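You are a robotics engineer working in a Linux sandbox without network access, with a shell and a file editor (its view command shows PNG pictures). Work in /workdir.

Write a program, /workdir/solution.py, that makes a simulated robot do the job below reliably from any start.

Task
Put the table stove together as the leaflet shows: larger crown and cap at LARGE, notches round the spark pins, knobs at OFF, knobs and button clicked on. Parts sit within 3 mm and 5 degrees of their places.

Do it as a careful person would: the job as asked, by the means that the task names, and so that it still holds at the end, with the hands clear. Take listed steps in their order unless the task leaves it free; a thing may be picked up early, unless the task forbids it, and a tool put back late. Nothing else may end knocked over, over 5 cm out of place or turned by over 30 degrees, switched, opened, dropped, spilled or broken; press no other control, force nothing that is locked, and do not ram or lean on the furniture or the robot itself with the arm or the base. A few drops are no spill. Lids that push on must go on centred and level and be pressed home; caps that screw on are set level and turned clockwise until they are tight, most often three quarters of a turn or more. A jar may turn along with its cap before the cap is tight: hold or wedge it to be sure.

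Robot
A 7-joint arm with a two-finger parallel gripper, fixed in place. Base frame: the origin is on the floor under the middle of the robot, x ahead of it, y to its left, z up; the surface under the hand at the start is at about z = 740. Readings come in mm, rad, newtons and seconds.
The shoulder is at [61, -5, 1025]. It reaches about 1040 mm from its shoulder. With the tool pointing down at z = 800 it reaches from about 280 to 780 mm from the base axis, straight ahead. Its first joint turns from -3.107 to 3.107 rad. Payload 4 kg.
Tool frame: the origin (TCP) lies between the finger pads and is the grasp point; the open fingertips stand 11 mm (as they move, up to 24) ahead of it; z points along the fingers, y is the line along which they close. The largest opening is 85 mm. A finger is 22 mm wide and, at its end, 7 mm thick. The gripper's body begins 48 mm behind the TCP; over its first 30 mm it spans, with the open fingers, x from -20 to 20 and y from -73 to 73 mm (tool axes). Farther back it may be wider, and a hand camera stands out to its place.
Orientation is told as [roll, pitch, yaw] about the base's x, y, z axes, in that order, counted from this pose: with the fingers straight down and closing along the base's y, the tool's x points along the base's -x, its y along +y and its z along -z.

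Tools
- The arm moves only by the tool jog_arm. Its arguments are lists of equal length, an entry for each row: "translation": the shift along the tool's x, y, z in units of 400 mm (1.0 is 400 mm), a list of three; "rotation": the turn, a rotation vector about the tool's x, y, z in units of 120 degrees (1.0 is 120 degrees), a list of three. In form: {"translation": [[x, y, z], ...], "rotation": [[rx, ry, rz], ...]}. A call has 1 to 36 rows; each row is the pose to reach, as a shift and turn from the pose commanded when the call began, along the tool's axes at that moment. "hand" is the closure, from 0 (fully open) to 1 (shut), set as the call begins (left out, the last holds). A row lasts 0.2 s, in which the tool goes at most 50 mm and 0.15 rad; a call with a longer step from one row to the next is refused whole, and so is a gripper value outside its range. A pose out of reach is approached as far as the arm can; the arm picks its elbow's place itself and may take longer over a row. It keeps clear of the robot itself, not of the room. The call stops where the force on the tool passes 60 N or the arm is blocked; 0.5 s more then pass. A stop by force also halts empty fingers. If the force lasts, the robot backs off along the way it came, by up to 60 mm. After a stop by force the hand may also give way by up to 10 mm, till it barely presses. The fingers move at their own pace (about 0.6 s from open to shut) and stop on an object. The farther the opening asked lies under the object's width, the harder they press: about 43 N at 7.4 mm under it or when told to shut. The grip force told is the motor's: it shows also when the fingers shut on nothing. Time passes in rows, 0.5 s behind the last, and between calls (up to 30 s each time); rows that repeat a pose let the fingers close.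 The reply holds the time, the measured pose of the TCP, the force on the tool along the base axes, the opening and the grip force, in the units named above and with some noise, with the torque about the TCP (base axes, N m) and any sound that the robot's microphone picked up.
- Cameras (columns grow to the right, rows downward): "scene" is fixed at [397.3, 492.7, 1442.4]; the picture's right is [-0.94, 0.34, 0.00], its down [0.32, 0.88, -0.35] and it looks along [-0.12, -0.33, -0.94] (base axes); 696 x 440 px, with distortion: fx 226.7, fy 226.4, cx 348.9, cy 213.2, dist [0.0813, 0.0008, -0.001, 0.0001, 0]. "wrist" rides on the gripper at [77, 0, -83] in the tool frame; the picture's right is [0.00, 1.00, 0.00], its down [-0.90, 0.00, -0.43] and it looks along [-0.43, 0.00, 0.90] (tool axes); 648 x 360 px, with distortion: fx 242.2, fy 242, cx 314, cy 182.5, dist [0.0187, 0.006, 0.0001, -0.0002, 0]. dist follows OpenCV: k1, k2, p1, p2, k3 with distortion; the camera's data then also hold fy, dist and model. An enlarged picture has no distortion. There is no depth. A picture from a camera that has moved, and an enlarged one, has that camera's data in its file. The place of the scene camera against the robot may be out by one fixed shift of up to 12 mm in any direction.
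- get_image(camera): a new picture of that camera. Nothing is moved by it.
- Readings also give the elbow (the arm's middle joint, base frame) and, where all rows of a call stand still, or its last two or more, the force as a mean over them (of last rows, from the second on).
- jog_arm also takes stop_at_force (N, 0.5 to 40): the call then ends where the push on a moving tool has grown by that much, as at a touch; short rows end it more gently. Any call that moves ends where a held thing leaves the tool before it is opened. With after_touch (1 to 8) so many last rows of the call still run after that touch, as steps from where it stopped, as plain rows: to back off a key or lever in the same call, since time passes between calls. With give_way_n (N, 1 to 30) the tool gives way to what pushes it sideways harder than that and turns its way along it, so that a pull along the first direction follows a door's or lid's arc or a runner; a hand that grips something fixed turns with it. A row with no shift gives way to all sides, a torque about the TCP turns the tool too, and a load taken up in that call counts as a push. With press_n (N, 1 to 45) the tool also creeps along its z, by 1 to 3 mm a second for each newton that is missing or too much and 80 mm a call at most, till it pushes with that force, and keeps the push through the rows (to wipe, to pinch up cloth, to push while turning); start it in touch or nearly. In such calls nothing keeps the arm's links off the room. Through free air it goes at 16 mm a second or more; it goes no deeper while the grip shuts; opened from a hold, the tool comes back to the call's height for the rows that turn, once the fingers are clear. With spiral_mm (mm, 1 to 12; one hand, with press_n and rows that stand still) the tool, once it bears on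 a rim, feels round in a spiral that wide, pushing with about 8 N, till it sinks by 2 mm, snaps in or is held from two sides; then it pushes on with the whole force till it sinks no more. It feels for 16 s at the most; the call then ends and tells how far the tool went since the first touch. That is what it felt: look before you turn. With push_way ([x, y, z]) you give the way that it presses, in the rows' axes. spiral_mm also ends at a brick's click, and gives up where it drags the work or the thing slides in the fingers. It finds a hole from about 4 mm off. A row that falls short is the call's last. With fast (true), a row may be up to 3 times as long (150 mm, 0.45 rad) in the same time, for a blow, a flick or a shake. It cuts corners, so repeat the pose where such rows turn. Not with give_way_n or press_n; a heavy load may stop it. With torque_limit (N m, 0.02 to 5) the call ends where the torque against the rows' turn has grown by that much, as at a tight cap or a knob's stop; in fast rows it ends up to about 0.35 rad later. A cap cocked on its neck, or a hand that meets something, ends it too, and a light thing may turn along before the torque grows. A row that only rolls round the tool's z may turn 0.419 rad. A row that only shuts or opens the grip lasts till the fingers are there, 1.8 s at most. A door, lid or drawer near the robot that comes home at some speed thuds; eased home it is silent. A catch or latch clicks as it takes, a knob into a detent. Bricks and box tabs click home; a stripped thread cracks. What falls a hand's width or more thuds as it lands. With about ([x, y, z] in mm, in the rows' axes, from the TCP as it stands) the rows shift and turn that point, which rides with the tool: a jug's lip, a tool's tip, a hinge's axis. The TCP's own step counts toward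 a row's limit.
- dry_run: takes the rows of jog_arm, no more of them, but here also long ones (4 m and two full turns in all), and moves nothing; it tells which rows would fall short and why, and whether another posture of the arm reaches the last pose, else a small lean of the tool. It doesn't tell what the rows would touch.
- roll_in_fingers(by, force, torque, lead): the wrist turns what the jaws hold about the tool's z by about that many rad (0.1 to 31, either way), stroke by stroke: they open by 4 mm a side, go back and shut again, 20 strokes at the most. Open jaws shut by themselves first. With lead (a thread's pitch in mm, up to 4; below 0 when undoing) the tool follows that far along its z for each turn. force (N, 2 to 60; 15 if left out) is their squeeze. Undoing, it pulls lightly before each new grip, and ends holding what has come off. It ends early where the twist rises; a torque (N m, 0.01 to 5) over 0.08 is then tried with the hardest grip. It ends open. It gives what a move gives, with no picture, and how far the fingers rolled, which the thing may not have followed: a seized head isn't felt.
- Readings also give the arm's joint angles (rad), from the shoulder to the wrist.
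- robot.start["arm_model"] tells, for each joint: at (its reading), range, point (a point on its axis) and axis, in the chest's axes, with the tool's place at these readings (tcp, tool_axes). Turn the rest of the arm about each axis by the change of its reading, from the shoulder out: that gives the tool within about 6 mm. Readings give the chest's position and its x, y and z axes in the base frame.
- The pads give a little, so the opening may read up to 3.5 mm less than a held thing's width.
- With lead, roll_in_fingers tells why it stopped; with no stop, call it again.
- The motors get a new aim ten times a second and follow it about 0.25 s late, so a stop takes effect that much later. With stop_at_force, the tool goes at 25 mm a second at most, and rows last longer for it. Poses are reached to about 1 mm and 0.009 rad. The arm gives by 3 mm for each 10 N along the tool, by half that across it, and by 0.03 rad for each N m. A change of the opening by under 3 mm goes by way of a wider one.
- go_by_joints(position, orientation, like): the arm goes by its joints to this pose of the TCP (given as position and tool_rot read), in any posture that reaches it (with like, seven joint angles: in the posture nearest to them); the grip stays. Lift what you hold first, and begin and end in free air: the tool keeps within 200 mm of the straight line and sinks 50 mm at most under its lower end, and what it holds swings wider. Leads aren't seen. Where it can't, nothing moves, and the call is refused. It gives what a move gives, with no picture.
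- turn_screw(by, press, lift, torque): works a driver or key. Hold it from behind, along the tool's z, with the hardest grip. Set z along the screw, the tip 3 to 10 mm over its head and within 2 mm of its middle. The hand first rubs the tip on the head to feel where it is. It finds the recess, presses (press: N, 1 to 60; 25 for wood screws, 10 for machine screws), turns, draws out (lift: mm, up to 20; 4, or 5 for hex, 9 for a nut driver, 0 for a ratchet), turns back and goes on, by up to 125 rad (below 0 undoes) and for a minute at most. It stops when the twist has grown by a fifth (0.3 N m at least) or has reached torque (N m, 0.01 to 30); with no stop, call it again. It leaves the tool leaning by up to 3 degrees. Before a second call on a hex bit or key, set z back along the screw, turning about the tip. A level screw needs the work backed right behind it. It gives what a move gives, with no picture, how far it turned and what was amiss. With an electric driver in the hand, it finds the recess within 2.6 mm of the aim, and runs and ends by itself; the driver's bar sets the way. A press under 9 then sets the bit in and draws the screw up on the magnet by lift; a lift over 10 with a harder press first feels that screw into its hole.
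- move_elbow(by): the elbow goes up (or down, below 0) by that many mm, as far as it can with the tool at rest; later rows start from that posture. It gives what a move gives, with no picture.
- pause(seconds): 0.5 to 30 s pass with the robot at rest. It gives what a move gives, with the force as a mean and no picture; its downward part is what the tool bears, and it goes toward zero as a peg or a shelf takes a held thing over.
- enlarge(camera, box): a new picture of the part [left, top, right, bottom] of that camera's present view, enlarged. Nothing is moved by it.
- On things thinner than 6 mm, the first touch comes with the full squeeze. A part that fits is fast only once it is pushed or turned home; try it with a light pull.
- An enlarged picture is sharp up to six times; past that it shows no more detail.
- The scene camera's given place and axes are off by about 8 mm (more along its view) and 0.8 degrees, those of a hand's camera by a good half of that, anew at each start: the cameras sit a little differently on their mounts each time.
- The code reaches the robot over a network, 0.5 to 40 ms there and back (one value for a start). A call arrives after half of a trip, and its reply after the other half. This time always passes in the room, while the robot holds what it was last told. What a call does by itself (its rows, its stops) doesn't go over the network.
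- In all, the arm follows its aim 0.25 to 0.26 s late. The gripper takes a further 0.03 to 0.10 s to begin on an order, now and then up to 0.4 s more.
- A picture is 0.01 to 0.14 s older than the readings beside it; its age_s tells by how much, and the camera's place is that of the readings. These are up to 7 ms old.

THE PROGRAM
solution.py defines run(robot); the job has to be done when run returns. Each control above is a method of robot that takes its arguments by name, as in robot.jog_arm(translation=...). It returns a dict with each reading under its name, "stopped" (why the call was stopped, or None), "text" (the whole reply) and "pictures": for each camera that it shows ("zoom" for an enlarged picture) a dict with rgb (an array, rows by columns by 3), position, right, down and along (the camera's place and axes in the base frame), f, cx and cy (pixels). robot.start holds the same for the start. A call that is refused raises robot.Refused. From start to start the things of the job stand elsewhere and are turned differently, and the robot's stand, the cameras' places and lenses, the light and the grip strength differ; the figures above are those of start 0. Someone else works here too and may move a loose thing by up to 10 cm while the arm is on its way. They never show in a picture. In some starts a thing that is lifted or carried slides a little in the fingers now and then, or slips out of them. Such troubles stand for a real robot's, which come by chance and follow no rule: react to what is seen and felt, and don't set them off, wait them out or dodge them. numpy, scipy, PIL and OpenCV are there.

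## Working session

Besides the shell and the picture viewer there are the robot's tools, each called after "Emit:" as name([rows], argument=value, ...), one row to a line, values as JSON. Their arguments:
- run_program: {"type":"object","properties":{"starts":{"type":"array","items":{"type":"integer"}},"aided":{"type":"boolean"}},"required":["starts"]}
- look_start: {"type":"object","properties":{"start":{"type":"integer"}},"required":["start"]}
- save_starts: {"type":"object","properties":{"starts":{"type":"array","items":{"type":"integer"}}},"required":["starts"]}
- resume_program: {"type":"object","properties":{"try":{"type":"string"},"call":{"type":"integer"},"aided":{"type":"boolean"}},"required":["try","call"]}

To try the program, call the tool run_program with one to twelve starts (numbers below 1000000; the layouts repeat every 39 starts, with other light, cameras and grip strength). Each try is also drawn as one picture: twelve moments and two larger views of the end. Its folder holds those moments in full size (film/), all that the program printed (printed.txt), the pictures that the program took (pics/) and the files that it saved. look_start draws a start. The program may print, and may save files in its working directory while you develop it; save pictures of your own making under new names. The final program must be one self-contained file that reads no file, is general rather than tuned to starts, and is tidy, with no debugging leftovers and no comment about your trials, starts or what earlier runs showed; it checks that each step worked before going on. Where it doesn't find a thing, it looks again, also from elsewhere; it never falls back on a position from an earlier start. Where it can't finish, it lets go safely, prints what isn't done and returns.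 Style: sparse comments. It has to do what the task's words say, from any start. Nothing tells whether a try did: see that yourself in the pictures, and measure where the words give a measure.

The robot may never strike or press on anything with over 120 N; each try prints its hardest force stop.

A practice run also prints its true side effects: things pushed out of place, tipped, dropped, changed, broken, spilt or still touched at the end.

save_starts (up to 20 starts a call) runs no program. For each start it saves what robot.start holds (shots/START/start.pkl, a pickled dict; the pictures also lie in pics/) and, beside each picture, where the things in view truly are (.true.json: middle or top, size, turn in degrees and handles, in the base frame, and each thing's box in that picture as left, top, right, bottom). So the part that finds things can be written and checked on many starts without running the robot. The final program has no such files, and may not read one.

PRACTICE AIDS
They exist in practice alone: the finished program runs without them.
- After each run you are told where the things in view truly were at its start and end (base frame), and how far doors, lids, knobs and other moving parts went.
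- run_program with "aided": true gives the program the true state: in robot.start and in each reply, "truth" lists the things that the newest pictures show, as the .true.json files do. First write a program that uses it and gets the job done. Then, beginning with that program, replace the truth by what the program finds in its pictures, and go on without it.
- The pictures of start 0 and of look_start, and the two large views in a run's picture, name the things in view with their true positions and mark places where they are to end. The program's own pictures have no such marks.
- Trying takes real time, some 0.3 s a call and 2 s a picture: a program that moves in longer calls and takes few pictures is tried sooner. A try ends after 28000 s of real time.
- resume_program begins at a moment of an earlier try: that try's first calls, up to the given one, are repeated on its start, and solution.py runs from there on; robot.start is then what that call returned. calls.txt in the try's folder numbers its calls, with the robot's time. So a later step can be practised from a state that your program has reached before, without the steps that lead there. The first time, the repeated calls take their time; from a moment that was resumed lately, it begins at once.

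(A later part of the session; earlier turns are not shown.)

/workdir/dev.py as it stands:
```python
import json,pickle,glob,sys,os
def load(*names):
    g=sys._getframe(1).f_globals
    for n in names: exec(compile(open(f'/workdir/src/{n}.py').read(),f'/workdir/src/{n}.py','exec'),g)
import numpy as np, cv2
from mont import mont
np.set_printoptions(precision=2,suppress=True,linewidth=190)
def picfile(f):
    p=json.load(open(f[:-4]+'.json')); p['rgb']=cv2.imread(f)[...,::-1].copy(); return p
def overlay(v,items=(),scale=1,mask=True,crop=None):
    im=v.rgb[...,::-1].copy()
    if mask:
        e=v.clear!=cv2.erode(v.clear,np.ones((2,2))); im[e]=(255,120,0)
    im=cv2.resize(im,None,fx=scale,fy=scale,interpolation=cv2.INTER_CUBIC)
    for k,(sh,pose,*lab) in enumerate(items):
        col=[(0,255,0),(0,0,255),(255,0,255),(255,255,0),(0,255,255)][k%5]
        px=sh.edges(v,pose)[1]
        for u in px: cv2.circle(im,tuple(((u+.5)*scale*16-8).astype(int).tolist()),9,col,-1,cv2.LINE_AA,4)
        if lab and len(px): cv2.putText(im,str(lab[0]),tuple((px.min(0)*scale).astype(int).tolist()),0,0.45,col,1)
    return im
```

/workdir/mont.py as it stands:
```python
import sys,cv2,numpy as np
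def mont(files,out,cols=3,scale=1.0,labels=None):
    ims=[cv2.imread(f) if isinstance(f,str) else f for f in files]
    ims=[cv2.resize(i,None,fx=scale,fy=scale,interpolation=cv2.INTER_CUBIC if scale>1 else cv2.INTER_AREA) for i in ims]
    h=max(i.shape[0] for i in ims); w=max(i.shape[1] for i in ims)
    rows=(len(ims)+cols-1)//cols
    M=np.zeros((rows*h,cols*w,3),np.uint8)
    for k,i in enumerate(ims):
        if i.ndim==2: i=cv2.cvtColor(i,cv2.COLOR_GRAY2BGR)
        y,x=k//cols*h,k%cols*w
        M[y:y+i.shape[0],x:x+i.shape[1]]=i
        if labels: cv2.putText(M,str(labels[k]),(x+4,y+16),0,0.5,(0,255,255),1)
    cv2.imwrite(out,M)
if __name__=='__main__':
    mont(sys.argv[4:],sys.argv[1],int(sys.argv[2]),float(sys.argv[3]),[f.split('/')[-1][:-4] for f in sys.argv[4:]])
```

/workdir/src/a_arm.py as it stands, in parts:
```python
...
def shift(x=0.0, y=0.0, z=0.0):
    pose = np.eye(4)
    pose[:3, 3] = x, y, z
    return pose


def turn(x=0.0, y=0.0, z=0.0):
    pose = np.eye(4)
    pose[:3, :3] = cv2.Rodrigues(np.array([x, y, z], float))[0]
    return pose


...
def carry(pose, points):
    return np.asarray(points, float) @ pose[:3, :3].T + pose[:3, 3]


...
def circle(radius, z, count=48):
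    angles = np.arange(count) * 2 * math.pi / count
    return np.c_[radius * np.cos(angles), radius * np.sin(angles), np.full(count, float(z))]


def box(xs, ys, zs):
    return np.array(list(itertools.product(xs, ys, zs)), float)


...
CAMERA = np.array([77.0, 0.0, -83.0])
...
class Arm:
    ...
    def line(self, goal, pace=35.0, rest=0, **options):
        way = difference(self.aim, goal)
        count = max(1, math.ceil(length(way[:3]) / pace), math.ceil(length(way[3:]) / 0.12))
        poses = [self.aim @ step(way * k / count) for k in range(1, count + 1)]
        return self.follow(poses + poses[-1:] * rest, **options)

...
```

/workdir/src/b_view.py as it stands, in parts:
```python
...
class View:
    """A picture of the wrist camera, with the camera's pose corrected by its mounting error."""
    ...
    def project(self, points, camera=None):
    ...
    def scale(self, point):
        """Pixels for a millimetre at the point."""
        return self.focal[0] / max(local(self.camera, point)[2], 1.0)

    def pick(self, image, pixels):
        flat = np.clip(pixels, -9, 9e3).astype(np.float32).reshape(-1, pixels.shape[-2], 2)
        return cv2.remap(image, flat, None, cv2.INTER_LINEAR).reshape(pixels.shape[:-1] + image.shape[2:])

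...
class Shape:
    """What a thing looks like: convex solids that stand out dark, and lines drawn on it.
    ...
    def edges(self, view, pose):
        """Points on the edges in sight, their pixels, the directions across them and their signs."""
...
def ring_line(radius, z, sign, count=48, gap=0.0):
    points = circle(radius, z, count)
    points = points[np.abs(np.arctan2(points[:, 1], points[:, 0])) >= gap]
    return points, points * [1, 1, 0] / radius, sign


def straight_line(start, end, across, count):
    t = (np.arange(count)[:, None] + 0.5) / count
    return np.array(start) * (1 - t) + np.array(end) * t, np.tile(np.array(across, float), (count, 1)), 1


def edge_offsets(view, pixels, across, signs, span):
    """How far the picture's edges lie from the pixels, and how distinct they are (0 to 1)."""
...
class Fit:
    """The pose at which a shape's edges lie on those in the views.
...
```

Emit:
run_program(starts=[37,24,10,25,6,34], aided=true)

```text
start 37: the program ran to its end; ended at 87 s after 92 calls; force stops 0; side effects: none; picture: runs/015_start37/film.png
truly, at the start (base frame, mm): table stove middle [415.0, 30.0, 780.0], turned -89.0 degrees; drip pan middle [289.0, 513.0, 751.0], turned -14.0 degrees; large notched crown middle [530.0, 319.0, 754.0], turned 160.0 degrees; large flame cap middle [425.0, 328.0, 750.0], turned -89.0 degrees; square pan support middle [485.0, 542.0, 766.0], turned 82.0 degrees; knob bezel middle [338.0, 319.0, 753.0], turned -89.0 degrees; drip pan middle [311.0, -440.0, 751.0], turned -90.0 degrees; small notched crown middle [631.0, -255.0, 750.0], turned 151.0 degrees; small flame cap middle [443.0, -267.0, 750.0], turned -90.0 degrees; square pan support middle [498.0, -476.0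, 766.0], turned -83.0 degrees; knob bezel middle [355.0, -260.0, 753.0], turned -90.0 degrees; pointer knob middle [226.0, 131.0, 752.0], turned -4.0 degrees; pointer knob middle [277.0, -277.0, 756.0], turned -142.0 degrees; spark button middle [339.0, -342.0, 751.0], turned -60.0 degrees; small burner tray middle [415.0, -365.0, 745.0], turned -90.0 degrees
truly, at the end (base frame, mm): table stove middle [415.0, 30.0, 780.0], turned -89.0 degrees; drip pan middle [289.0, 513.0, 751.0], turned -14.0 degrees; large notched crown middle [530.0, 319.0, 754.0], turned 160.0 degrees; large flame cap middle [425.0, 328.0, 750.0], turned -89.0 degrees; square pan support middle [485.0, 542.0, 766.0], turned 82.0 degrees; knob bezel middle [338.0, 319.0, 753.0], turned -89.0 degrees; drip pan middle [311.0, -440.0, 751.0], turned -90.0 degrees; small notched crown middle [631.0, -255.0, 750.0], turned 151.0 degrees; small flame cap middle [443.0, -267.0, 750.0], turned -90.0 degrees; square pan support middle [498.0, -476.0, 766.0], turned -83.0 degrees; knob bezel middle [355.0, -260.0, 753.0], turned -90.0 degrees; pointer knob middle [226.0, 131.0, 752.0], turned -4.0 degrees; pointer knob middle [277.0, -277.0, 756.0], turned -142.0 degrees; spark button middle [339.0, -342.0, 751.0], turned -60.0 degrees; large burner tray middle [396.0, 425.0, 745.0], turned -89.0 degrees; blue napkin middle [715.0, 605.0, 762.0]
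first 0.45 12 True
mount [-4.173  0.35   2.048  0.004  0.002 -0.005] [415.71  30.54 794.77] -88.8
cpu 3.479378695

start 24: the program ran to its end; ended at 92 s after 93 calls; force stops 0; side effects: none; picture: runs/015_start24/film.png
truly, at the start (base frame, mm): table stove middle [585.0, 129.0, 780.0], turned -89.0 degrees; drip pan middle [461.0, 600.0, 751.0], turned -90.0 degrees; large notched crown middle [720.0, 437.0, 754.0], turned -151.0 degrees; large flame cap middle [611.0, 408.0, 750.0], turned -111.0 degrees; square pan support middle [638.0, 631.0, 766.0], turned 95.0 degrees; knob bezel middle [505.0, 420.0, 753.0], turned -90.0 degrees; drip pan middle [474.0, -336.0, 751.0], turned -75.0 degrees; small notched crown middle [699.0, -148.0, 754.0], turned 66.0 degrees; small flame cap middle [585.0, -147.0, 750.0], turned -118.0 degrees; square pan support middle [641.0, -317.0, 767.0], turned -90.0 degrees; knob bezel middle [505.0, -160.0, 753.0], turned -90.0 degrees; pointer knob middle [444.0, 484.0, 756.0], turned -167.0 degrees; pointer knob middle [446.0, -134.0, 756.0], turned -123.0 degrees; spark button middle [404.0, -191.0, 751.0], turned -67.0 degrees
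truly, at the end (base frame, mm): table stove middle [585.0, 129.0, 780.0], turned -89.0 degrees; drip pan middle [461.0, 600.0, 751.0], turned -90.0 degrees; large notched crown middle [720.0, 437.0, 754.0], turned -151.0 degrees; large flame cap middle [611.0, 408.0, 750.0], turned -111.0 degrees; square pan support middle [638.0, 631.0, 766.0], turned 95.0 degrees; knob bezel middle [505.0, 420.0, 753.0], turned -90.0 degrees; small notched crown middle [699.0, -148.0, 754.0], turned 66.0 degrees; small flame cap middle [585.0, -147.0, 750.0], turned -118.0 degrees; square pan support middle [641.0, -317.0, 767.0], turned -90.0 degrees; pointer knob middle [444.0, 484.0, 756.0], turned -167.0 degrees; large burner tray middle [565.0, 525.0, 745.0], turned -90.0 degrees; blue napkin middle [865.0, 705.0, 762.0]
first 0.45 7 True
mount [  0.196  -1.392 -15.216  -0.005   0.007  -0.005] [585.29 129.5  794.77] -88.67
cpu 3.449300131

start 10: the program ran to its end; ended at 94 s after 93 calls; force stops 0; side effects: none; picture: runs/015_start10/film.png
truly, at the start (base frame, mm): table stove middle [411.0, 136.0, 780.0], turned -89.0 degrees; drip pan middle [311.0, 600.0, 751.0], turned -90.0 degrees; large notched crown middle [615.0, 398.0, 751.0], turned -26.0 degrees; large flame cap middle [441.0, 443.0, 750.0], turned 98.0 degrees; square pan support middle [491.0, 577.0, 767.0], turned -90.0 degrees; knob bezel middle [355.0, 420.0, 753.0], turned -90.0 degrees; drip pan middle [311.0, -340.0, 751.0], turned -90.0 degrees; small notched crown middle [633.0, -155.0, 750.0], turned -49.0 degrees; small flame cap middle [497.0, -176.0, 750.0], turned -52.0 degrees; square pan support middle [506.0, -388.0, 766.0], turned -11.0 degrees; knob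 bezel middle [355.0, -160.0, 753.0], turned -90.0 degrees; pointer knob middle [351.0, 489.0, 756.0], turned 118.0 degrees; pointer knob middle [287.0, -160.0, 756.0], turned -60.0 degrees; spark button middle [342.0, -256.0, 751.0], turned 25.0 degrees; small burner tray middle [415.0, -265.0, 745.0], turned -90.0 degrees; striped cloth middle [702.0, -445.0, 763.0]
truly, at the end (base frame, mm): table stove middle [411.0, 136.0, 780.0], turned -89.0 degrees; drip pan middle [311.0, 600.0, 751.0], turned -90.0 degrees; large notched crown middle [615.0, 398.0, 751.0], turned -26.0 degrees; large flame cap middle [441.0, 443.0, 750.0], turned 98.0 degrees; square pan support middle [491.0, 577.0, 767.0], turned -90.0 degrees; drip pan middle [311.0, -340.0, 751.0], turned -90.0 degrees; small notched crown middle [633.0, -155.0, 750.0], turned -49.0 degrees; knob bezel middle [355.0, -160.0, 753.0], turned -90.0 degrees; pointer knob middle [351.0, 489.0, 756.0], turned 118.0 degrees; pointer knob middle [287.0, -160.0, 756.0], turned -60.0 degrees; spark button middle [342.0, -256.0, 751.0], turned 25.0 degrees; large burner tray middle [415.0, 525.0, 745.0], turned -90.0 degrees
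first 0.45 9 True
mount [ 0.402  5.434 -5.713  0.     0.001  0.005] [411.08 135.98 794.49] -89.0
cpu 3.292492272

start 25: the program ran to its end; ended at 87 s after 93 calls; force stops 0; side effects: none; picture: runs/015_start25/film.png
truly, at the start (base frame, mm): table stove middle [413.0, -24.0, 780.0], turned -92.0 degrees; drip pan middle [319.0, 444.0, 751.0], turned -89.0 degrees; large notched crown middle [546.0, 251.0, 754.0], turned -4.0 degrees; large flame cap middle [453.0, 260.0, 750.0], turned -129.0 degrees; square pan support middle [500.0, 424.0, 767.0], turned -89.0 degrees; knob bezel middle [367.0, 265.0, 753.0], turned -89.0 degrees; drip pan middle [311.0, -490.0, 751.0], turned -90.0 degrees; small notched crown middle [576.0, -296.0, 754.0], turned -2.0 degrees; small flame cap middle [419.0, -319.0, 750.0], turned 176.0 degrees; square pan support middle [503.0, -523.0, 766.0], turned -83.0 degrees; knob bezel middle [355.0, -310.0, 753.0], turned -90.0 degrees; pointer knob middle [278.0, 269.0, 756.0], turned -62.0 degrees; pointer knob middle [316.0, -370.0, 756.0], turned 147.0 degrees; spark button middle [256.0, -400.0, 751.0], turned 23.0 degrees; stove leaflet middle [733.0, -71.0, 873.0], turned -93.0 degrees; small burner tray middle [415.0, -415.0, 745.0], turned -90.0 degrees
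truly, at the end (base frame, mm): table stove middle [413.0, -24.0, 780.0], turned -92.0 degrees; drip pan middle [319.0, 444.0, 751.0], turned -89.0 degrees; large notched crown middle [546.0, 251.0, 754.0], turned -4.0 degrees; large flame cap middle [453.0, 260.0, 750.0], turned -129.0 degrees; square pan support middle [500.0, 424.0, 767.0], turned -89.0 degrees; knob bezel middle [367.0, 265.0, 753.0], turned -89.0 degrees; drip pan middle [311.0, -490.0, 751.0], turned -90.0 degrees; small flame cap middle [419.0, -319.0, 750.0], turned 176.0 degrees; square pan support middle [503.0, -523.0, 766.0], turned -83.0 degrees; knob bezel middle [355.0, -310.0, 753.0], turned -90.0 degrees; pointer knob middle [278.0, 269.0, 756.0], turned -62.0 degrees; pointer knob middle [316.0, -370.0, 756.0], turned 147.0 degrees; spark button middle [256.0, -400.0, 751.0], turned 23.0 degrees; large burner tray middle [425.0, 371.0, 745.0], turned -89.0 degrees
first 0.45 10 True
mount [ 2.68  -1.651 -4.739  0.002  0.004 -0.003] [413.05 -23.53 793.95] -91.93
cpu 3.456384466

start 6: the program ran to its end; ended at 98 s after 93 calls; force stops 0; side effects: none; picture: runs/015_start6/film.png
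truly, at the start (base frame, mm): table stove middle [410.0, 382.0, 780.0], turned -45.0 degrees; drip pan middle [8.0, 644.0, 751.0], turned -45.0 degrees; large notched crown middle [350.0, 766.0, 750.0], turned 15.0 degrees; large flame cap middle [172.0, 643.0, 750.0], turned -155.0 degrees; square pan support middle [99.0, 821.0, 766.0], turned -34.0 degrees; knob bezel middle [166.0, 548.0, 753.0], turned -45.0 degrees; drip pan middle [672.0, -21.0, 751.0], turned -45.0 degrees; small notched crown middle [771.0, 335.0, 750.0], turned -44.0 degrees; small flame cap middle [680.0, 242.0, 750.0], turned 124.0 degrees; square pan support middle [783.0, 123.0, 767.0], turned -45.0 degrees; knob bezel middle [576.0, 138.0, 753.0], turned -45.0 degrees; pointer knob middle [76.0, 530.0, 756.0], turned -133.0 degrees; pointer knob middle [528.0, 90.0, 756.0], turned -15.0 degrees; spark button middle [569.0, 51.0, 751.0], turned 84.0 degrees
truly, at the end (base frame, mm): table stove middle [410.0, 382.0, 780.0], turned -45.0 degrees; drip pan middle [8.0, 644.0, 751.0], turned -45.0 degrees; large notched crown middle [350.0, 766.0, 750.0], turned 15.0 degrees; large flame cap middle [172.0, 643.0, 750.0], turned -155.0 degrees; square pan support middle [99.0, 821.0, 766.0], turned -34.0 degrees; knob bezel middle [166.0, 548.0, 753.0], turned -45.0 degrees; drip pan middle [672.0, -21.0, 751.0], turned -45.0 degrees; small notched crown middle [771.0, 335.0, 750.0], turned -44.0 degrees; small flame cap middle [680.0, 242.0, 750.0], turned 124.0 degrees; square pan support middle [783.0, 123.0, 767.0], turned -45.0 degrees; knob bezel middle [576.0, 138.0, 753.0], turned -45.0 degrees; pointer knob middle [76.0, 530.0, 756.0], turned -133.0 degrees; pointer knob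 middle [528.0, 90.0, 756.0], turned -15.0 degrees; spark button middle [569.0, 51.0, 751.0], turned 84.0 degrees; large burner tray middle [134.0, 665.0, 745.0], turned -45.0 degrees; blue napkin middle [220.0, 1004.0, 762.0]
first 0.45 10 True
mount [ 1.487 -0.962  3.648  0.003  0.001 -0.001] [409.89 382.05 794.89] -45.05
cpu 3.399181592

start 34: the program ran to its end; ended at 95 s after 93 calls; force stops 0; side effects: none; picture: runs/015_start34/film.png
truly, at the start (base frame, mm): table stove middle [460.0, -20.0, 780.0], turned -90.0 degrees; drip pan middle [353.0, 467.0, 751.0], turned 150.0 degrees; large notched crown middle [693.0, 243.0, 750.0], turned 32.0 degrees; large flame cap middle [586.0, 258.0, 750.0], turned 121.0 degrees; square pan support middle [541.0, 427.0, 767.0], turned -90.0 degrees; knob bezel middle [405.0, 270.0, 753.0], turned -90.0 degrees; drip pan middle [371.0, -487.0, 751.0], turned -91.0 degrees; small notched crown middle [592.0, -289.0, 754.0], turned -31.0 degrees; small flame cap middle [506.0, -316.0, 750.0], turned -91.0 degrees; square pan support middle [546.0, -558.0, 766.0], turned 17.0 degrees; knob bezel middle [418.0, -308.0, 753.0], turned -91.0 degrees; pointer knob middle [420.0, 330.0, 756.0], turned 2.0 degrees; pointer knob middle [270.0, -320.0, 752.0], turned 141.0 degrees; spark button middle [274.0, -479.0, 747.0], turned -6.0 degrees; stove leaflet middle [738.0, -30.0, 873.0], turned -89.0 degrees; small burner tray middle [476.0, -414.0, 745.0], turned -91.0 degrees
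truly, at the end (base frame, mm): table stove middle [460.0, -20.0, 780.0], turned -90.0 degrees; drip pan middle [353.0, 467.0, 751.0], turned 150.0 degrees; large notched crown middle [693.0, 243.0, 750.0], turned 32.0 degrees; large flame cap middle [586.0, 258.0, 750.0], turned 121.0 degrees; square pan support middle [541.0, 427.0, 767.0], turned -90.0 degrees; knob bezel middle [405.0, 270.0, 753.0], turned -90.0 degrees; small notched crown middle [592.0, -289.0, 754.0], turned -31.0 degrees; square pan support middle [546.0, -558.0, 766.0], turned 17.0 degrees; pointer knob middle [420.0, 330.0, 756.0], turned 2.0 degrees; large burner tray middle [465.0, 375.0, 745.0], turned -90.0 degrees
first 0.45 11 True
mount [-4.147 -6.192  7.346  0.001  0.005  0.   ] [459.64 -19.07 794.63] -89.96
cpu 3.635154534
```

```bash
cd /workdir; cat > src/d_parts.py <<'E'


# ---------------------------------------------------------------- the parts

def lathe(*profile):
    return np.concatenate([circle(radius, z, 72) for radius, z in profile])


def quarters(points):
    return [carry(turn(z=k * math.pi / 2), points) for k in range(4)]


def polar(radii, degrees, z):
    angles = np.radians(degrees)
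    return np.array([[r * math.cos(a), r * math.sin(a), z] for r in radii for a in angles])


SLOTS = np.arange(30, 331, 15)


def crown_shape(radius):
    lines = [ring_line(radius, 20, 0, 96, gap=0.3), ring_line(16.2, 20, 0)]
    for angle in np.radians(SLOTS):
        for side in (1, -1):
            points, across, sign = straight_line((radius - 3.4, 0.7 * side, 20), (radius - 0.4, 0.7 * side, 20),
                                                 (0, side, 0), 3)
            lines.append((carry(turn(z=angle), points), carry(turn(z=angle), across), sign))
    return Shape(lines=[tuple(map(np.concatenate, zip(*[line[:2] for line in lines[2:]]))) + (1,)] + lines[:2])


SHAPES = dict(
pan=Shape([lathe((54, 0), (56.7, 14))], [ring_line(29, 1.5, -1, 72)]),
crownL=crown_shape(28.5), crownS=crown_shape(24.5),
capL=Shape([lathe((30, 4), (30, 10.5), (29, 11.5))]),
capS=Shape([lathe((26, 4), (26, 10.5), (25, 11.5))]),
support=Shape(quarters(box((77, 85), (-85, 85), (30, 38))) + quarters(box((38, 85), (-2.5, 2.5), (38, 47))) + quarters(lathe((5,0),(5,30))[::4]+[81,81,0])),
bezel=Shape(lines=[ring_line(20.3, 5, 0, 72), ring_line(7.5, 5, 0, 32)]),
knob=Shape([lathe((16.5, 0), (16.5, 14)), box((-15, 15), (-4.2, 4.2), (14, 25))],
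           [straight_line((4, 1.5 * s, 25), (14, 1.5 * s, 25), (0, -s, 0), 14) for s in (1, -1)]),
button=Shape([lathe((9, 0), (9, 12.5), (7.5, 14))]))
E
cat > data.py <<'E'
from dev import *
def kind_of(t):
    n=t['name']
    for w,k in (('pan support','support'),('drip','pan'),('large notched','crownL'),('small notched','crownS'),('large flame','capL'),('small flame','capS'),('bezel','bezel'),('pointer','knob'),('button','button')):
        if w in n: return k
def datasets(pat='runs/01[45]_*/data.pkl'):
    for f in sorted(glob.glob(pat)):
        yield f.split('/')[1],pickle.load(open(f,'rb'))
def true_pose(t):
    k=kind_of(t); a=np.radians(t['yaw']+(90 if k=='knob' else 0)); T=np.eye(4); T[:2,:2]=[[np.cos(a),-np.sin(a)],[np.sin(a),np.cos(a)]]
    T[:3,3]=[*t['centre'][:2],t['foot_top_z'][0]]; return T
E
cat > t2.py <<'E'
from data import *
load('a_arm','b_view','c_stove','d_parts')
ims=[]
for name,d in datasets():
    if name!=sys.argv[1]: continue
    R={}
    for tag,p,tool,op in d['rec']:
        if tag[0] in('top','side'): R.setdefault(tuple(tag[1]['centre']),[tag[1]]).append(View(p,d['mount'],tool,op))
    done=set()
    for t,*V in R.values():
        k=kind_of(t); sh=SHAPES[k]; T=true_pose(t)
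        f=Fit(sh,T,V,[3,3,3,.05,.05,.1],2.5)
        print(k,f.change[:3],np.degrees(f.change[3:]),round(f.swell,2),np.round(f.scores,2),t['tilt'],V[0].rgb.shape,round(V[0].scale(T[:3,3]),2))
        if k in done: continue
        done.add(k)
        ims+=[overlay(v,[(sh,f.pose)],min(1,480/max(v.rgb.shape[:2]))) for v in V]
mont(ims,'v/b.png',4)
E
python3 t2.py 015_start37
```

```text
support [-0.44 -0.3   1.58] [-0.92  1.29  0.13] 0.25 [0.43 0.39] 1 (359, 648, 3) 1.11
pan [-0.36  0.32  0.1 ] [ 0.06  0.36 -0.32] 0.45 [0.97 0.98] 0 (359, 648, 3) 1.89
button [-0.23  0.42 -0.14] [-1.03  0.12 -1.88] -0.23 [0.99 0.7 ] 0 (359, 648, 3) 6.14
knob [-0.33  1.04  2.96] [ 1.24  0.11 -1.25] -1.41 [0.93 0.75] 0 (359, 648, 3) 4.91
capS [-0.42  0.28 -0.08] [-1.81 -0.68  0.05] -0.39 [1.  0.9] 0 (359, 648, 3) 3.63
crownS [-1.46 -0.26  0.42] [ 1.22  2.28 -0.41] 0.22 [0.52 0.54] 0 (359, 648, 3) 3.92
bezel [-0.51  0.25  0.37] [-1.26 -1.63  0.01] 0.0 [0.63 0.66] 0 (359, 648, 3) 4.49
knob [ 0.37  0.26 -2.85] [-0.07 -1.53  0.53] 0.6 [0.94 0.68] 0 (359, 648, 3) 4.8
crownL [ 0.22 -0.52  1.8 ] [-0.53  0.77  0.21] 0.14 [0.6  0.71] 0 (359, 648, 3) 3.32
bezel [-0.86  0.26 -0.9 ] [ 0.93 -0.57 -0.02] 0.0 [0.75 0.82] 0 (359, 648, 3) 4.51
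capL [-0.04  0.92  0.1 ] [ 0.24 -2.68  2.05] -0.4 [1.   0.93] 0 (359, 648, 3) 3.19
pan [-0.03  0.33 -0.19] [ 0.05 -0.1   0.42] 0.5 [1. 1.] 0 (359, 648, 3) 1.95
support [ 0.41 -1.1   1.2 ] [-0.24  1.08 -0.48] 0.24 [0.44 0.46] 1 (359, 648, 3) 1.11
```

View /workdir/v/b.png

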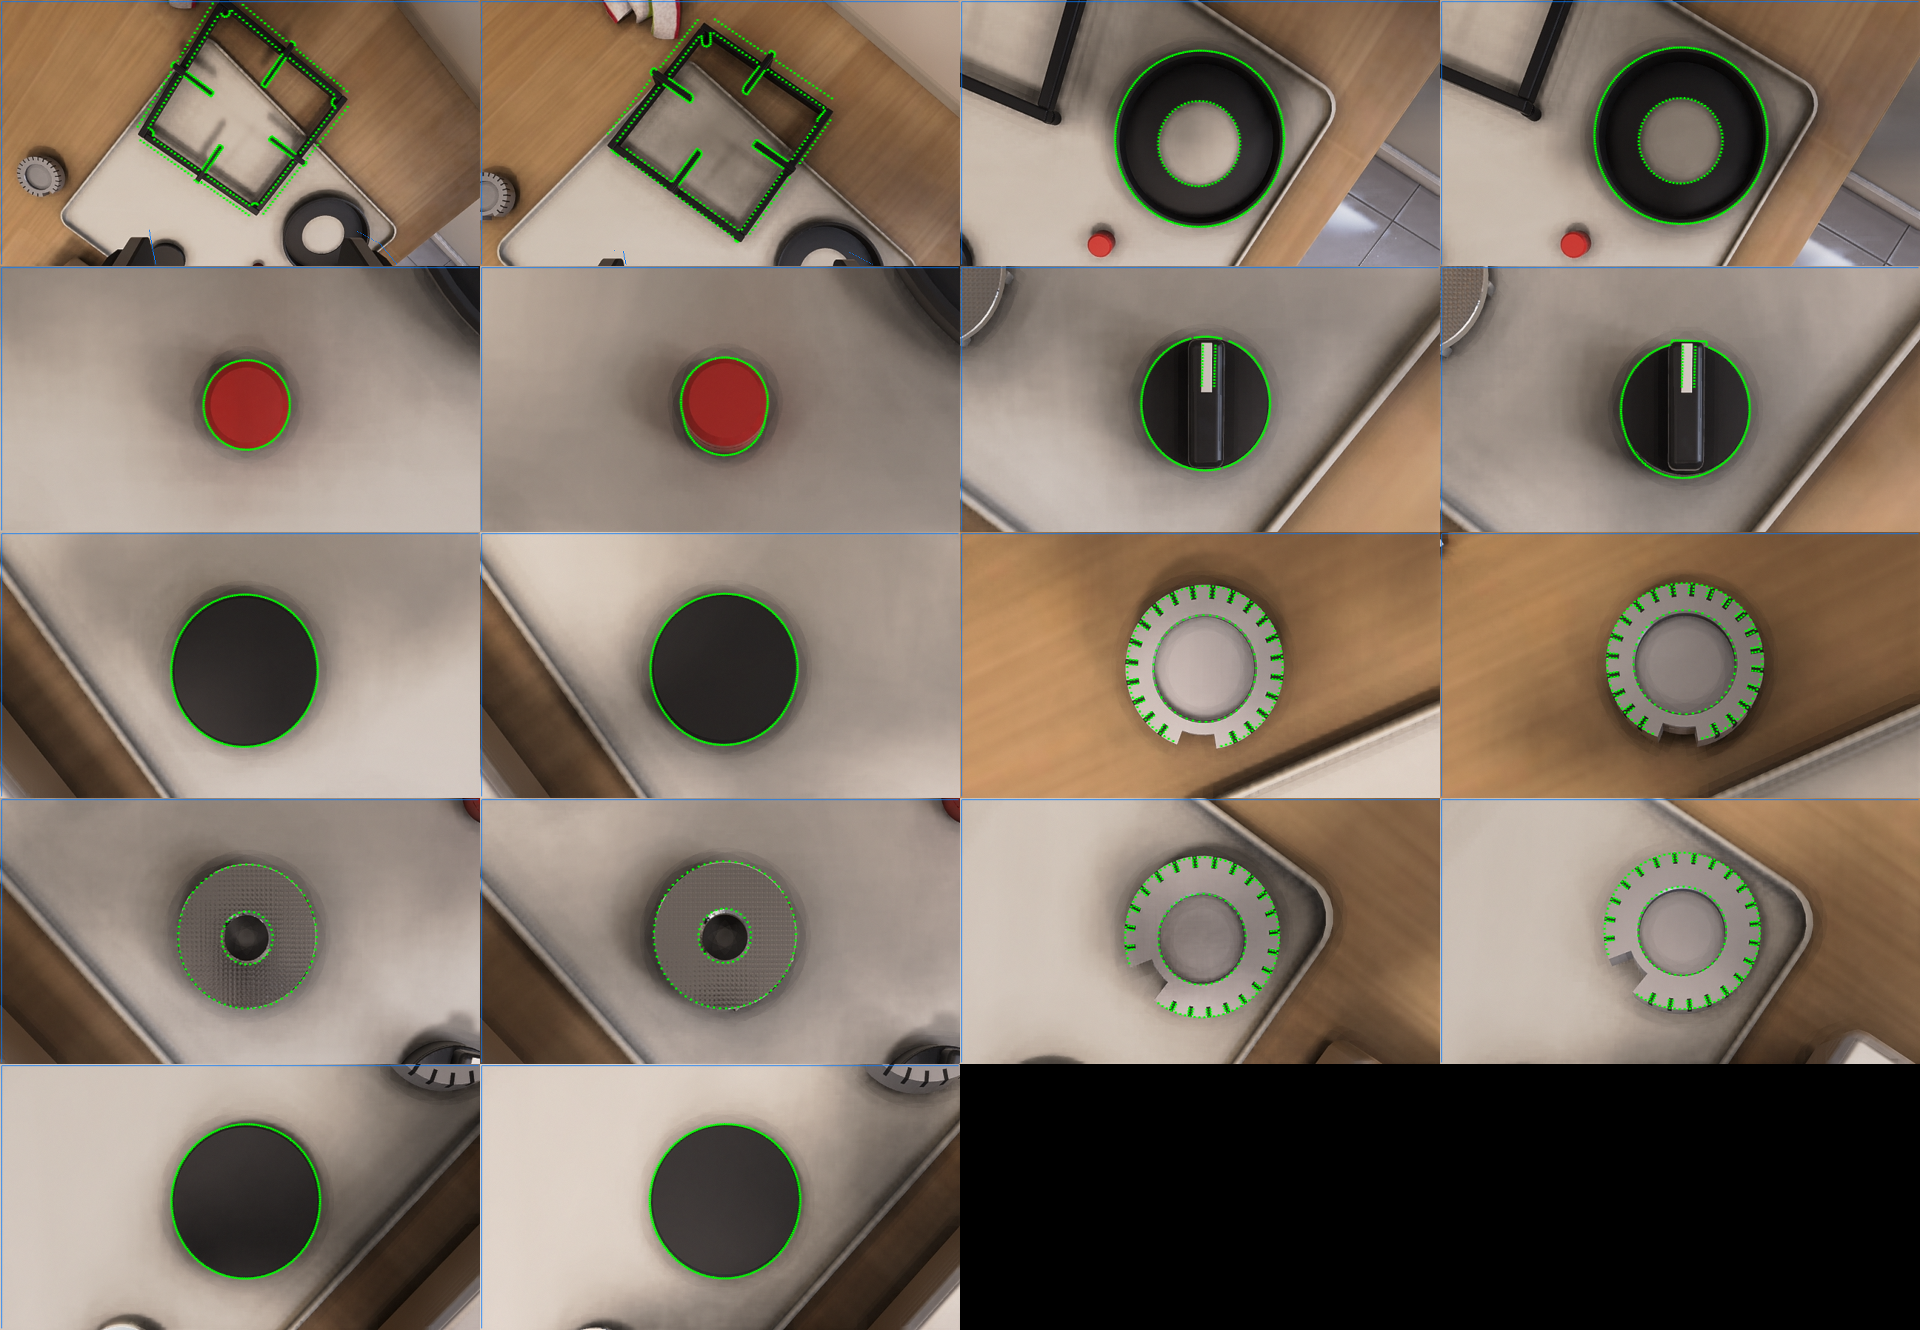

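```bash
cd /workdir; cat > t3.py <<'E'
from data import *
load('a_arm','b_view','c_stove','d_parts')
from scipy.optimize import minimize
m0=pickle.load(open('v/cal0.pkl','rb'))[0]
it=np.eye(4); it[:3,3]=CAMERA; it[:3,:3]=np.array([[0,1,0],[-.9028,0,-.43],[-.43,0,.9028]]).T
def V(n,run='007_start0',op=85):
    p=picfile(f'runs/{run}/pics/{n}.png'); v=View(p,m0,np.eye(4),85); return View(p,m0,v.given@np.linalg.inv(it),op)
def support(p):
    z0,z1,w,pz0,pz1,r0,r1,pw,fr,fh,e=p
    return Shape(quarters(box((81-w,81+w),(-e,e),(z0,z1)))+quarters(box((r0,r1),(-pw,pw),(pz0,pz1)))+quarters(lathe((fr,0),(fr,fh))[::4]+[81,81,0])+quarters(box((81-w,r1),(-pw,pw),(z1,pz0))))
if __name__=='__main__':
    vs=[V(n+'_zoom') for n in ('130','136','039','111','075','105','117')]
    T=shift(540,-364,743.7)@turn(z=math.radians(-89))
    sh=support([14,24,4,38,47,38,85,2.5,5,16,85])
    f=Fit(sh,T,vs,[3,3,0,0,0,.1],3); print(f.change,f.scores)
    mont([overlay(v,[(sh,f.pose)],1.5,False) for v in vs[:6]],'v/b.png',2)
E
python3 t3.py
```

```text
[-0.09 -0.2  -0.   -0.    0.   -0.01] [np.float64(0.6608139121014139), np.float64(0.5424905148741046), np.float64(0.6739130434782609), np.float64(0.5964912280701754), np.float64(0.3793103448275862), np.float64(0.6552894944730012), np.float64(0.753968253968254)]
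```

View /workdir/v/b.png

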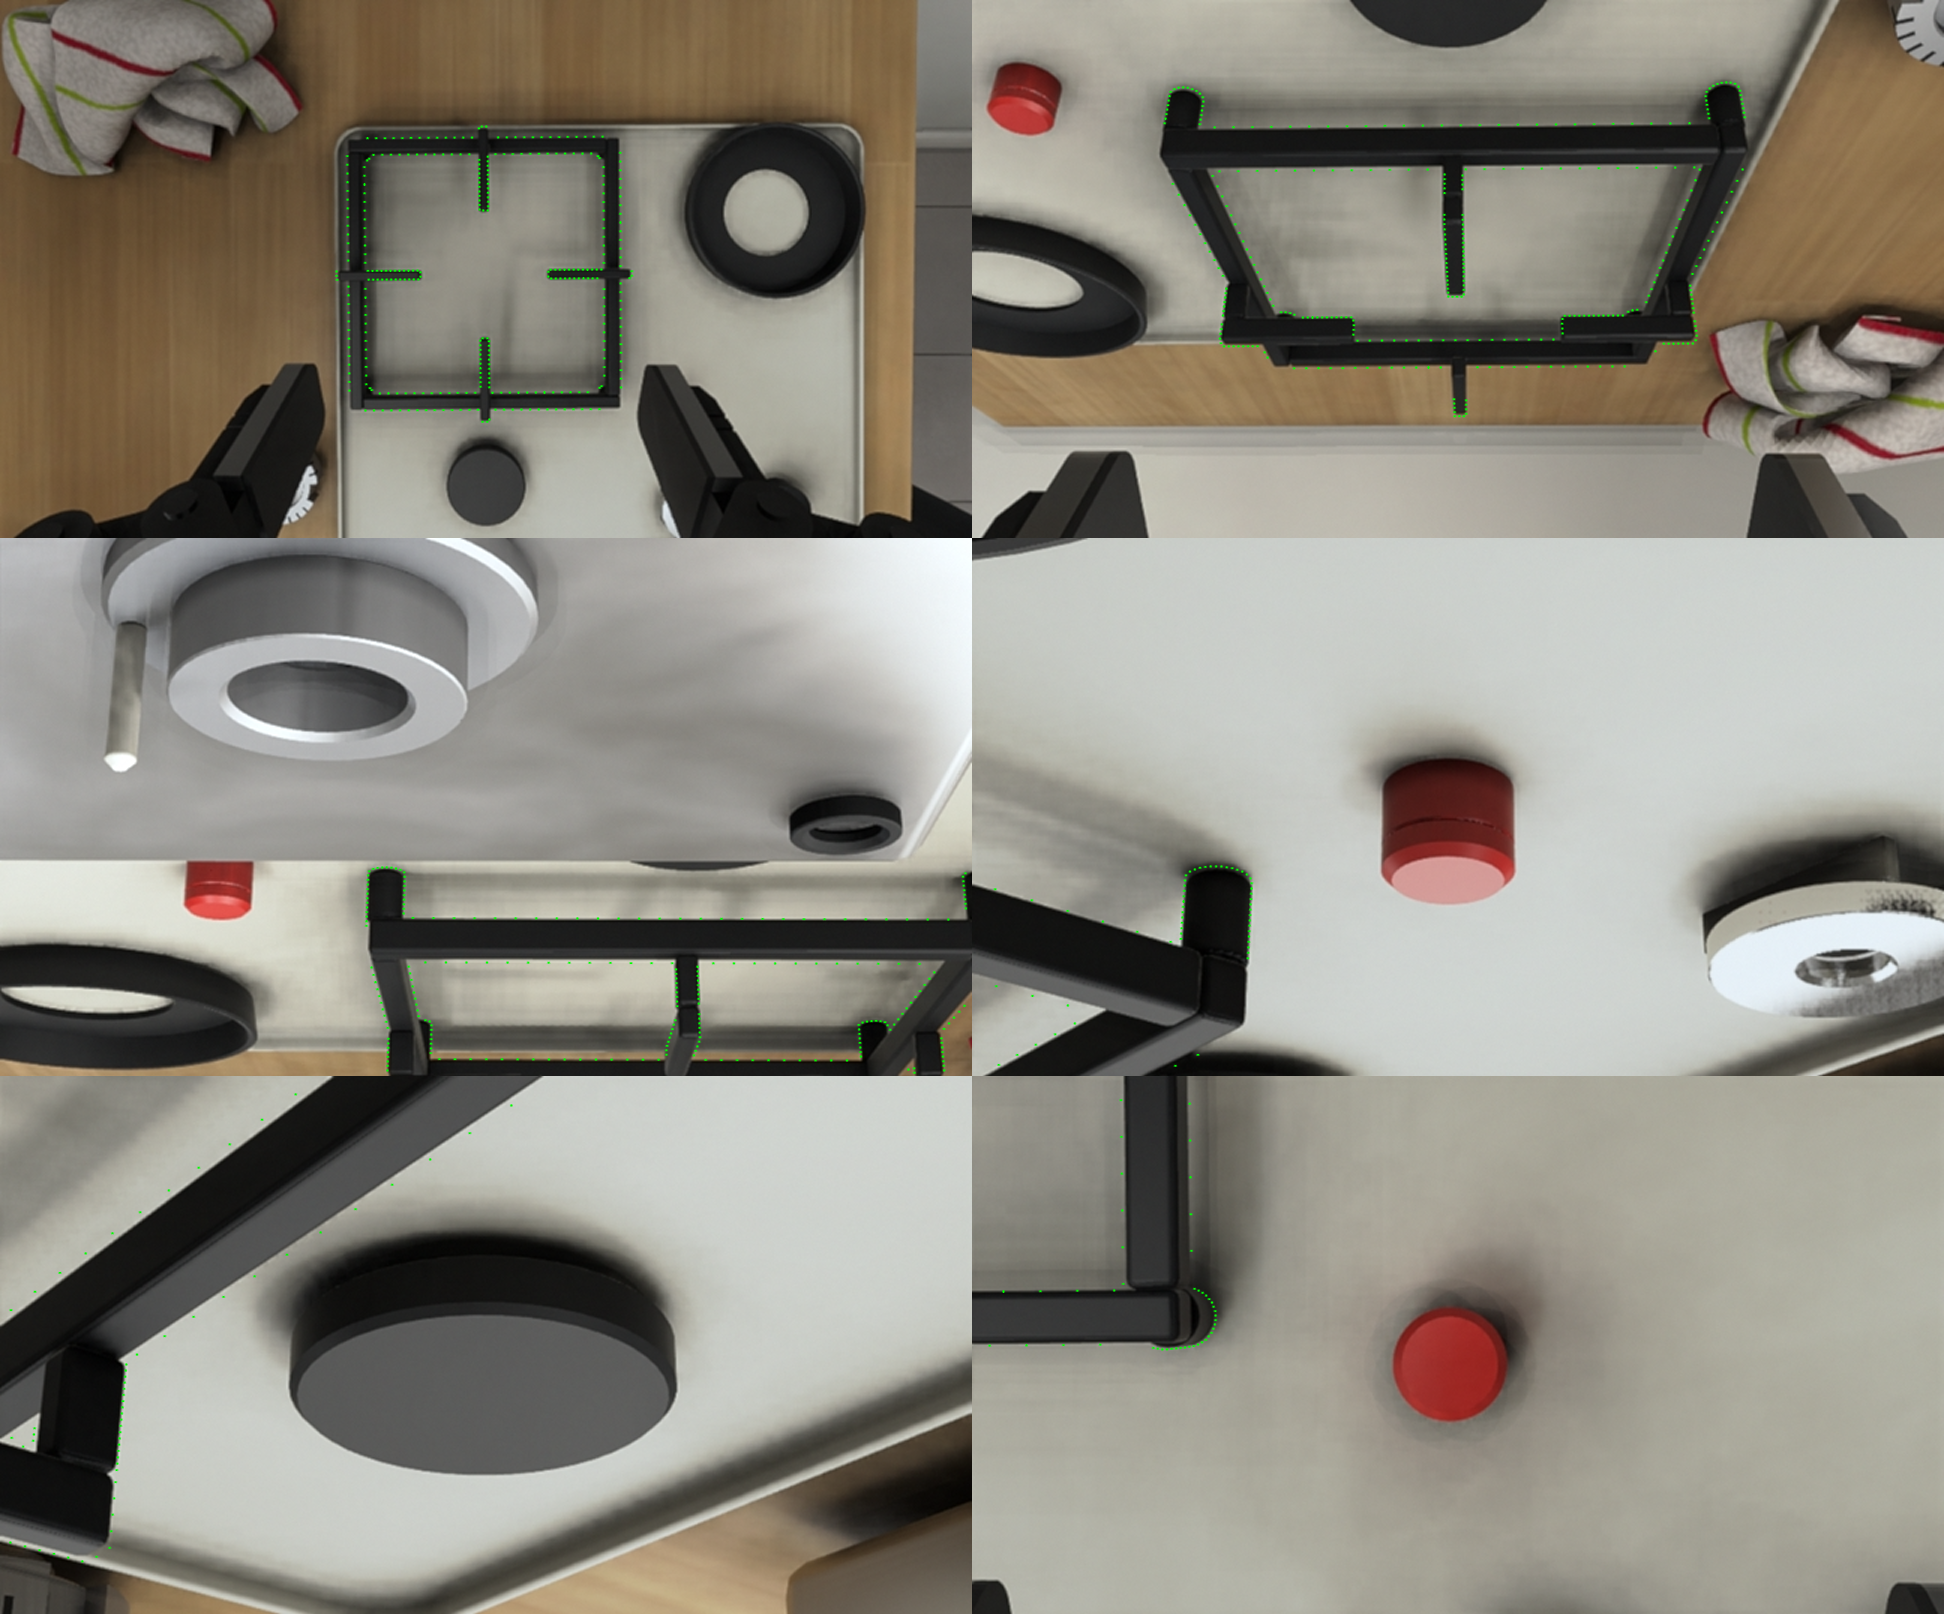

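```bash
cd /workdir; cat > t4.py <<'E'
from t3 import *
import collections
G=collections.defaultdict(list)
for name,d in datasets():
    R={}
    for tag,p,tool,op in d['rec']:
        if tag[0] in('top','side'): R.setdefault(tuple(tag[1]['centre']),[tag[1]]).append(View(p,d['mount'],tool,op))
    for t,*Vs in R.values():
        T=true_pose(t); z=T[2,3]; T[2,3]={744:743.7,751:750.7}.get(z,z)
        if t['tilt']==0: G[kind_of(t)].append([T,Vs])
Z=lambda *n:[V(k+'_zoom') for k in n]
ex=dict(support=(shift(540,-364,743.7)@turn(z=math.radians(-89)),Z('130','136','039','111','075','105','117')),
 pan=(shift(352,-405,743.7),Z('117','123','039','130')), capS=(shift(538.5,-223.7,743.7),Z('069','075')), bezel=(shift(402.3,-208,750.7),Z('081','087','093','099')),
 knob=(shift(343.3,-209.7,743.7)@turn(z=math.radians(165)),Z('093','099','087')), button=(shift(413.8,-276.4,743.7),Z('105','111')), crownS=(shift(673,-226,740)@turn(z=math.radians(169)),Z('143')))
def crown(p):
    R,r2,w,first,pitch,h=p
    lines=[ring_line(R,h,0,96,gap=0.3),ring_line(r2,h,0)]
    for a in np.radians(180+pitch*np.arange(-10,11)):
        for s in(1,-1):
            P,A,_=straight_line((R-3.2,w*s,h),(R-.6,w*s,h),(0,s,0),3); lines.append((carry(turn(z=a),P),carry(turn(z=a),A),1))
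    return Shape(lines=[tuple(map(np.concatenate, zip(*[l[:2] for l in lines[2:]]))) + (1,)] + lines[:2])
M=dict(support=(support,[15,24,3.7,38,47,38,85,2.5,5,15,84]),
 pan=(lambda p:Shape([lathe((p[0],0),(p[1],p[2]))],[ring_line(p[3],p[4],-1,72)]),[54,56.7,14,29,1.5]),
 capS=(lambda p:Shape([lathe((p[0],p[1]),(p[0],p[2]-1),(p[0]-1,p[2]))]),[26,4,11.5]),
 capL=(lambda p:Shape([lathe((p[0],p[1]),(p[0],p[2]-1),(p[0]-1,p[2]))]),[30,4,11.5]),
 bezel=(lambda p:Shape(lines=[ring_line(p[0],p[2],0,72),ring_line(p[1],p[2],0,32),ring_line(p[3],p[4],0,32)]),[20.3,7.5,5,6.5,4]),
 knob=(lambda p:Shape([lathe((p[0],0),(p[0],p[1]-1),(p[0]-1,p[1])),box((-p[2],p[2]),(-p[3],p[3]),(14,p[4]))],[straight_line((4,p[5]*s,p[6]),(14,p[5]*s,p[6]),(0,-s,0),14) for s in(1,-1)]+[straight_line((p[7],-1,p[6]),(p[7],1,p[6]),(1,0,0),4),straight_line((p[8],-1,p[6]),(p[8],1,p[6]),(-1,0,0),4)]),[16.5,14,15,4.2,25,1.3,25.2,3,14.5]),
 button=(lambda p:Shape([lathe((p[0],0),(p[0],p[1]-p[2]),(p[0]-p[2],p[1]))]),[9,14,1.5]),
 crownS=(crown,[24.3,15.5,.7,0,15,20]),crownL=(crown,[28.3,15.5,.7,0,15,20]))
for k in sys.argv[1:]:
    mk,p=M[k]; p=np.array(p,float); items=G[k][::max(1,len(G[k])//5)]+([list(ex[k])] if k in ex else [])
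    for rnd in range(3):
        F=[Fit(mk(p),T,Vs,[2,2,0,0,0,.1],1.5,0.0) for T,Vs in items]
        def cost(p):
            sh=mk(p); c=0
            for f,(T,Vs) in zip(F,items):
                for v in Vs:
                    P,px,ac,sg,_=sh.edges(v,f.pose)
                    if len(P)<8: continue
                    s=v.scale(f.pose[:3,3]); d,w=edge_offsets(v,px,ac,sg,max(2,1.2*s)); c+=np.mean(w*np.minimum(np.abs(d)/s,.7)+(1-w)*.7)
            return c
        for st in ((.5,.2),(.2,.1),(.1,.05))[rnd]:
            for i in range(len(p)):
                e=np.eye(len(p))[i]*st; c=[cost(p+e*j) for j in(-2,-1,0,1,2)]; c[2]-=1e-4; p=p+e*(np.argmin(c)-2)
    print(k,p,np.array([f.score for f in F]))
E
(python3 t4.py support capS capL button > v/o1.txt &  python3 t4.py pan bezel knob crownS crownL > v/o2.txt; wait); cat v/o1.txt v/o2.txt
cat > t5.py <<'E'
from t3 import *
ims=[]
for name,d in list(datasets())[:4]:
    for tag,p,tool,op in d['rec']:
        if tag[0]=='top' and 'crown' in tag[1]['name']:
            v=View(p,d['mount'],tool,op); T=true_pose(tag[1]); k=kind_of(tag[1]); f=Fit(Shape(lines=SHAPES[k].lines[1:2]),T,[v],[3,3,0,0,0,0],3)
            a,r=np.meshgrid(np.radians(np.arange(-30,330,0.2)),np.arange(31,12,-.15))
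            im=v.pick(v.rgb,v.project(carry(f.pose,np.stack([r*np.cos(a),r*np.sin(a),0*a+20],-1))))[...,::-1].copy()
            for x in range(0,1800,75): im[:8,x]=(0,0,255)
            ims.append(im)
mont(ims,'v/b.png',1)
E
python3 t5.py
```

```text
support [14.6  23.1   3.7  38.8  46.1  37.5  84.5   2.7   4.65 15.8  83.7 ] [0.96 0.96 0.99 0.95 0.96 0.98 0.8 ]
capS [25.95  4.4  11.1 ] [0.64 0.94 0.95 0.61 0.95 0.76]
capL [30.    5.25 10.95] [0.97 0.93 0.57 0.66 1.  ]
button [ 9.  13.5  1.3] [0.67 0.93 0.89 0.57 0.85 0.85]
pan [53.3  56.9  13.65 28.8   0.7 ] [0.8  0.88 0.95 0.85 0.85 0.72]
bezel [20.25  7.55  4.7   7.55  4.7 ] [0.8  0.66 0.93 0.65 0.62 0.8 ]
knob [16.5  14.4  15.2   3.3  24.55  1.35 25.25  2.95 14.6 ] [0.66 0.79 1.   0.95 0.7  0.72]
crownS [25.   16.5   0.75  0.   15.   20.15] [0.88 0.93 0.95 0.99 0.75 0.99 0.92 0.61 0.99]
crownL [29.   16.5   0.75  0.   15.   19.95] [0.93 0.62 0.58 0.94 0.72 0.99 0.86 0.87]
```

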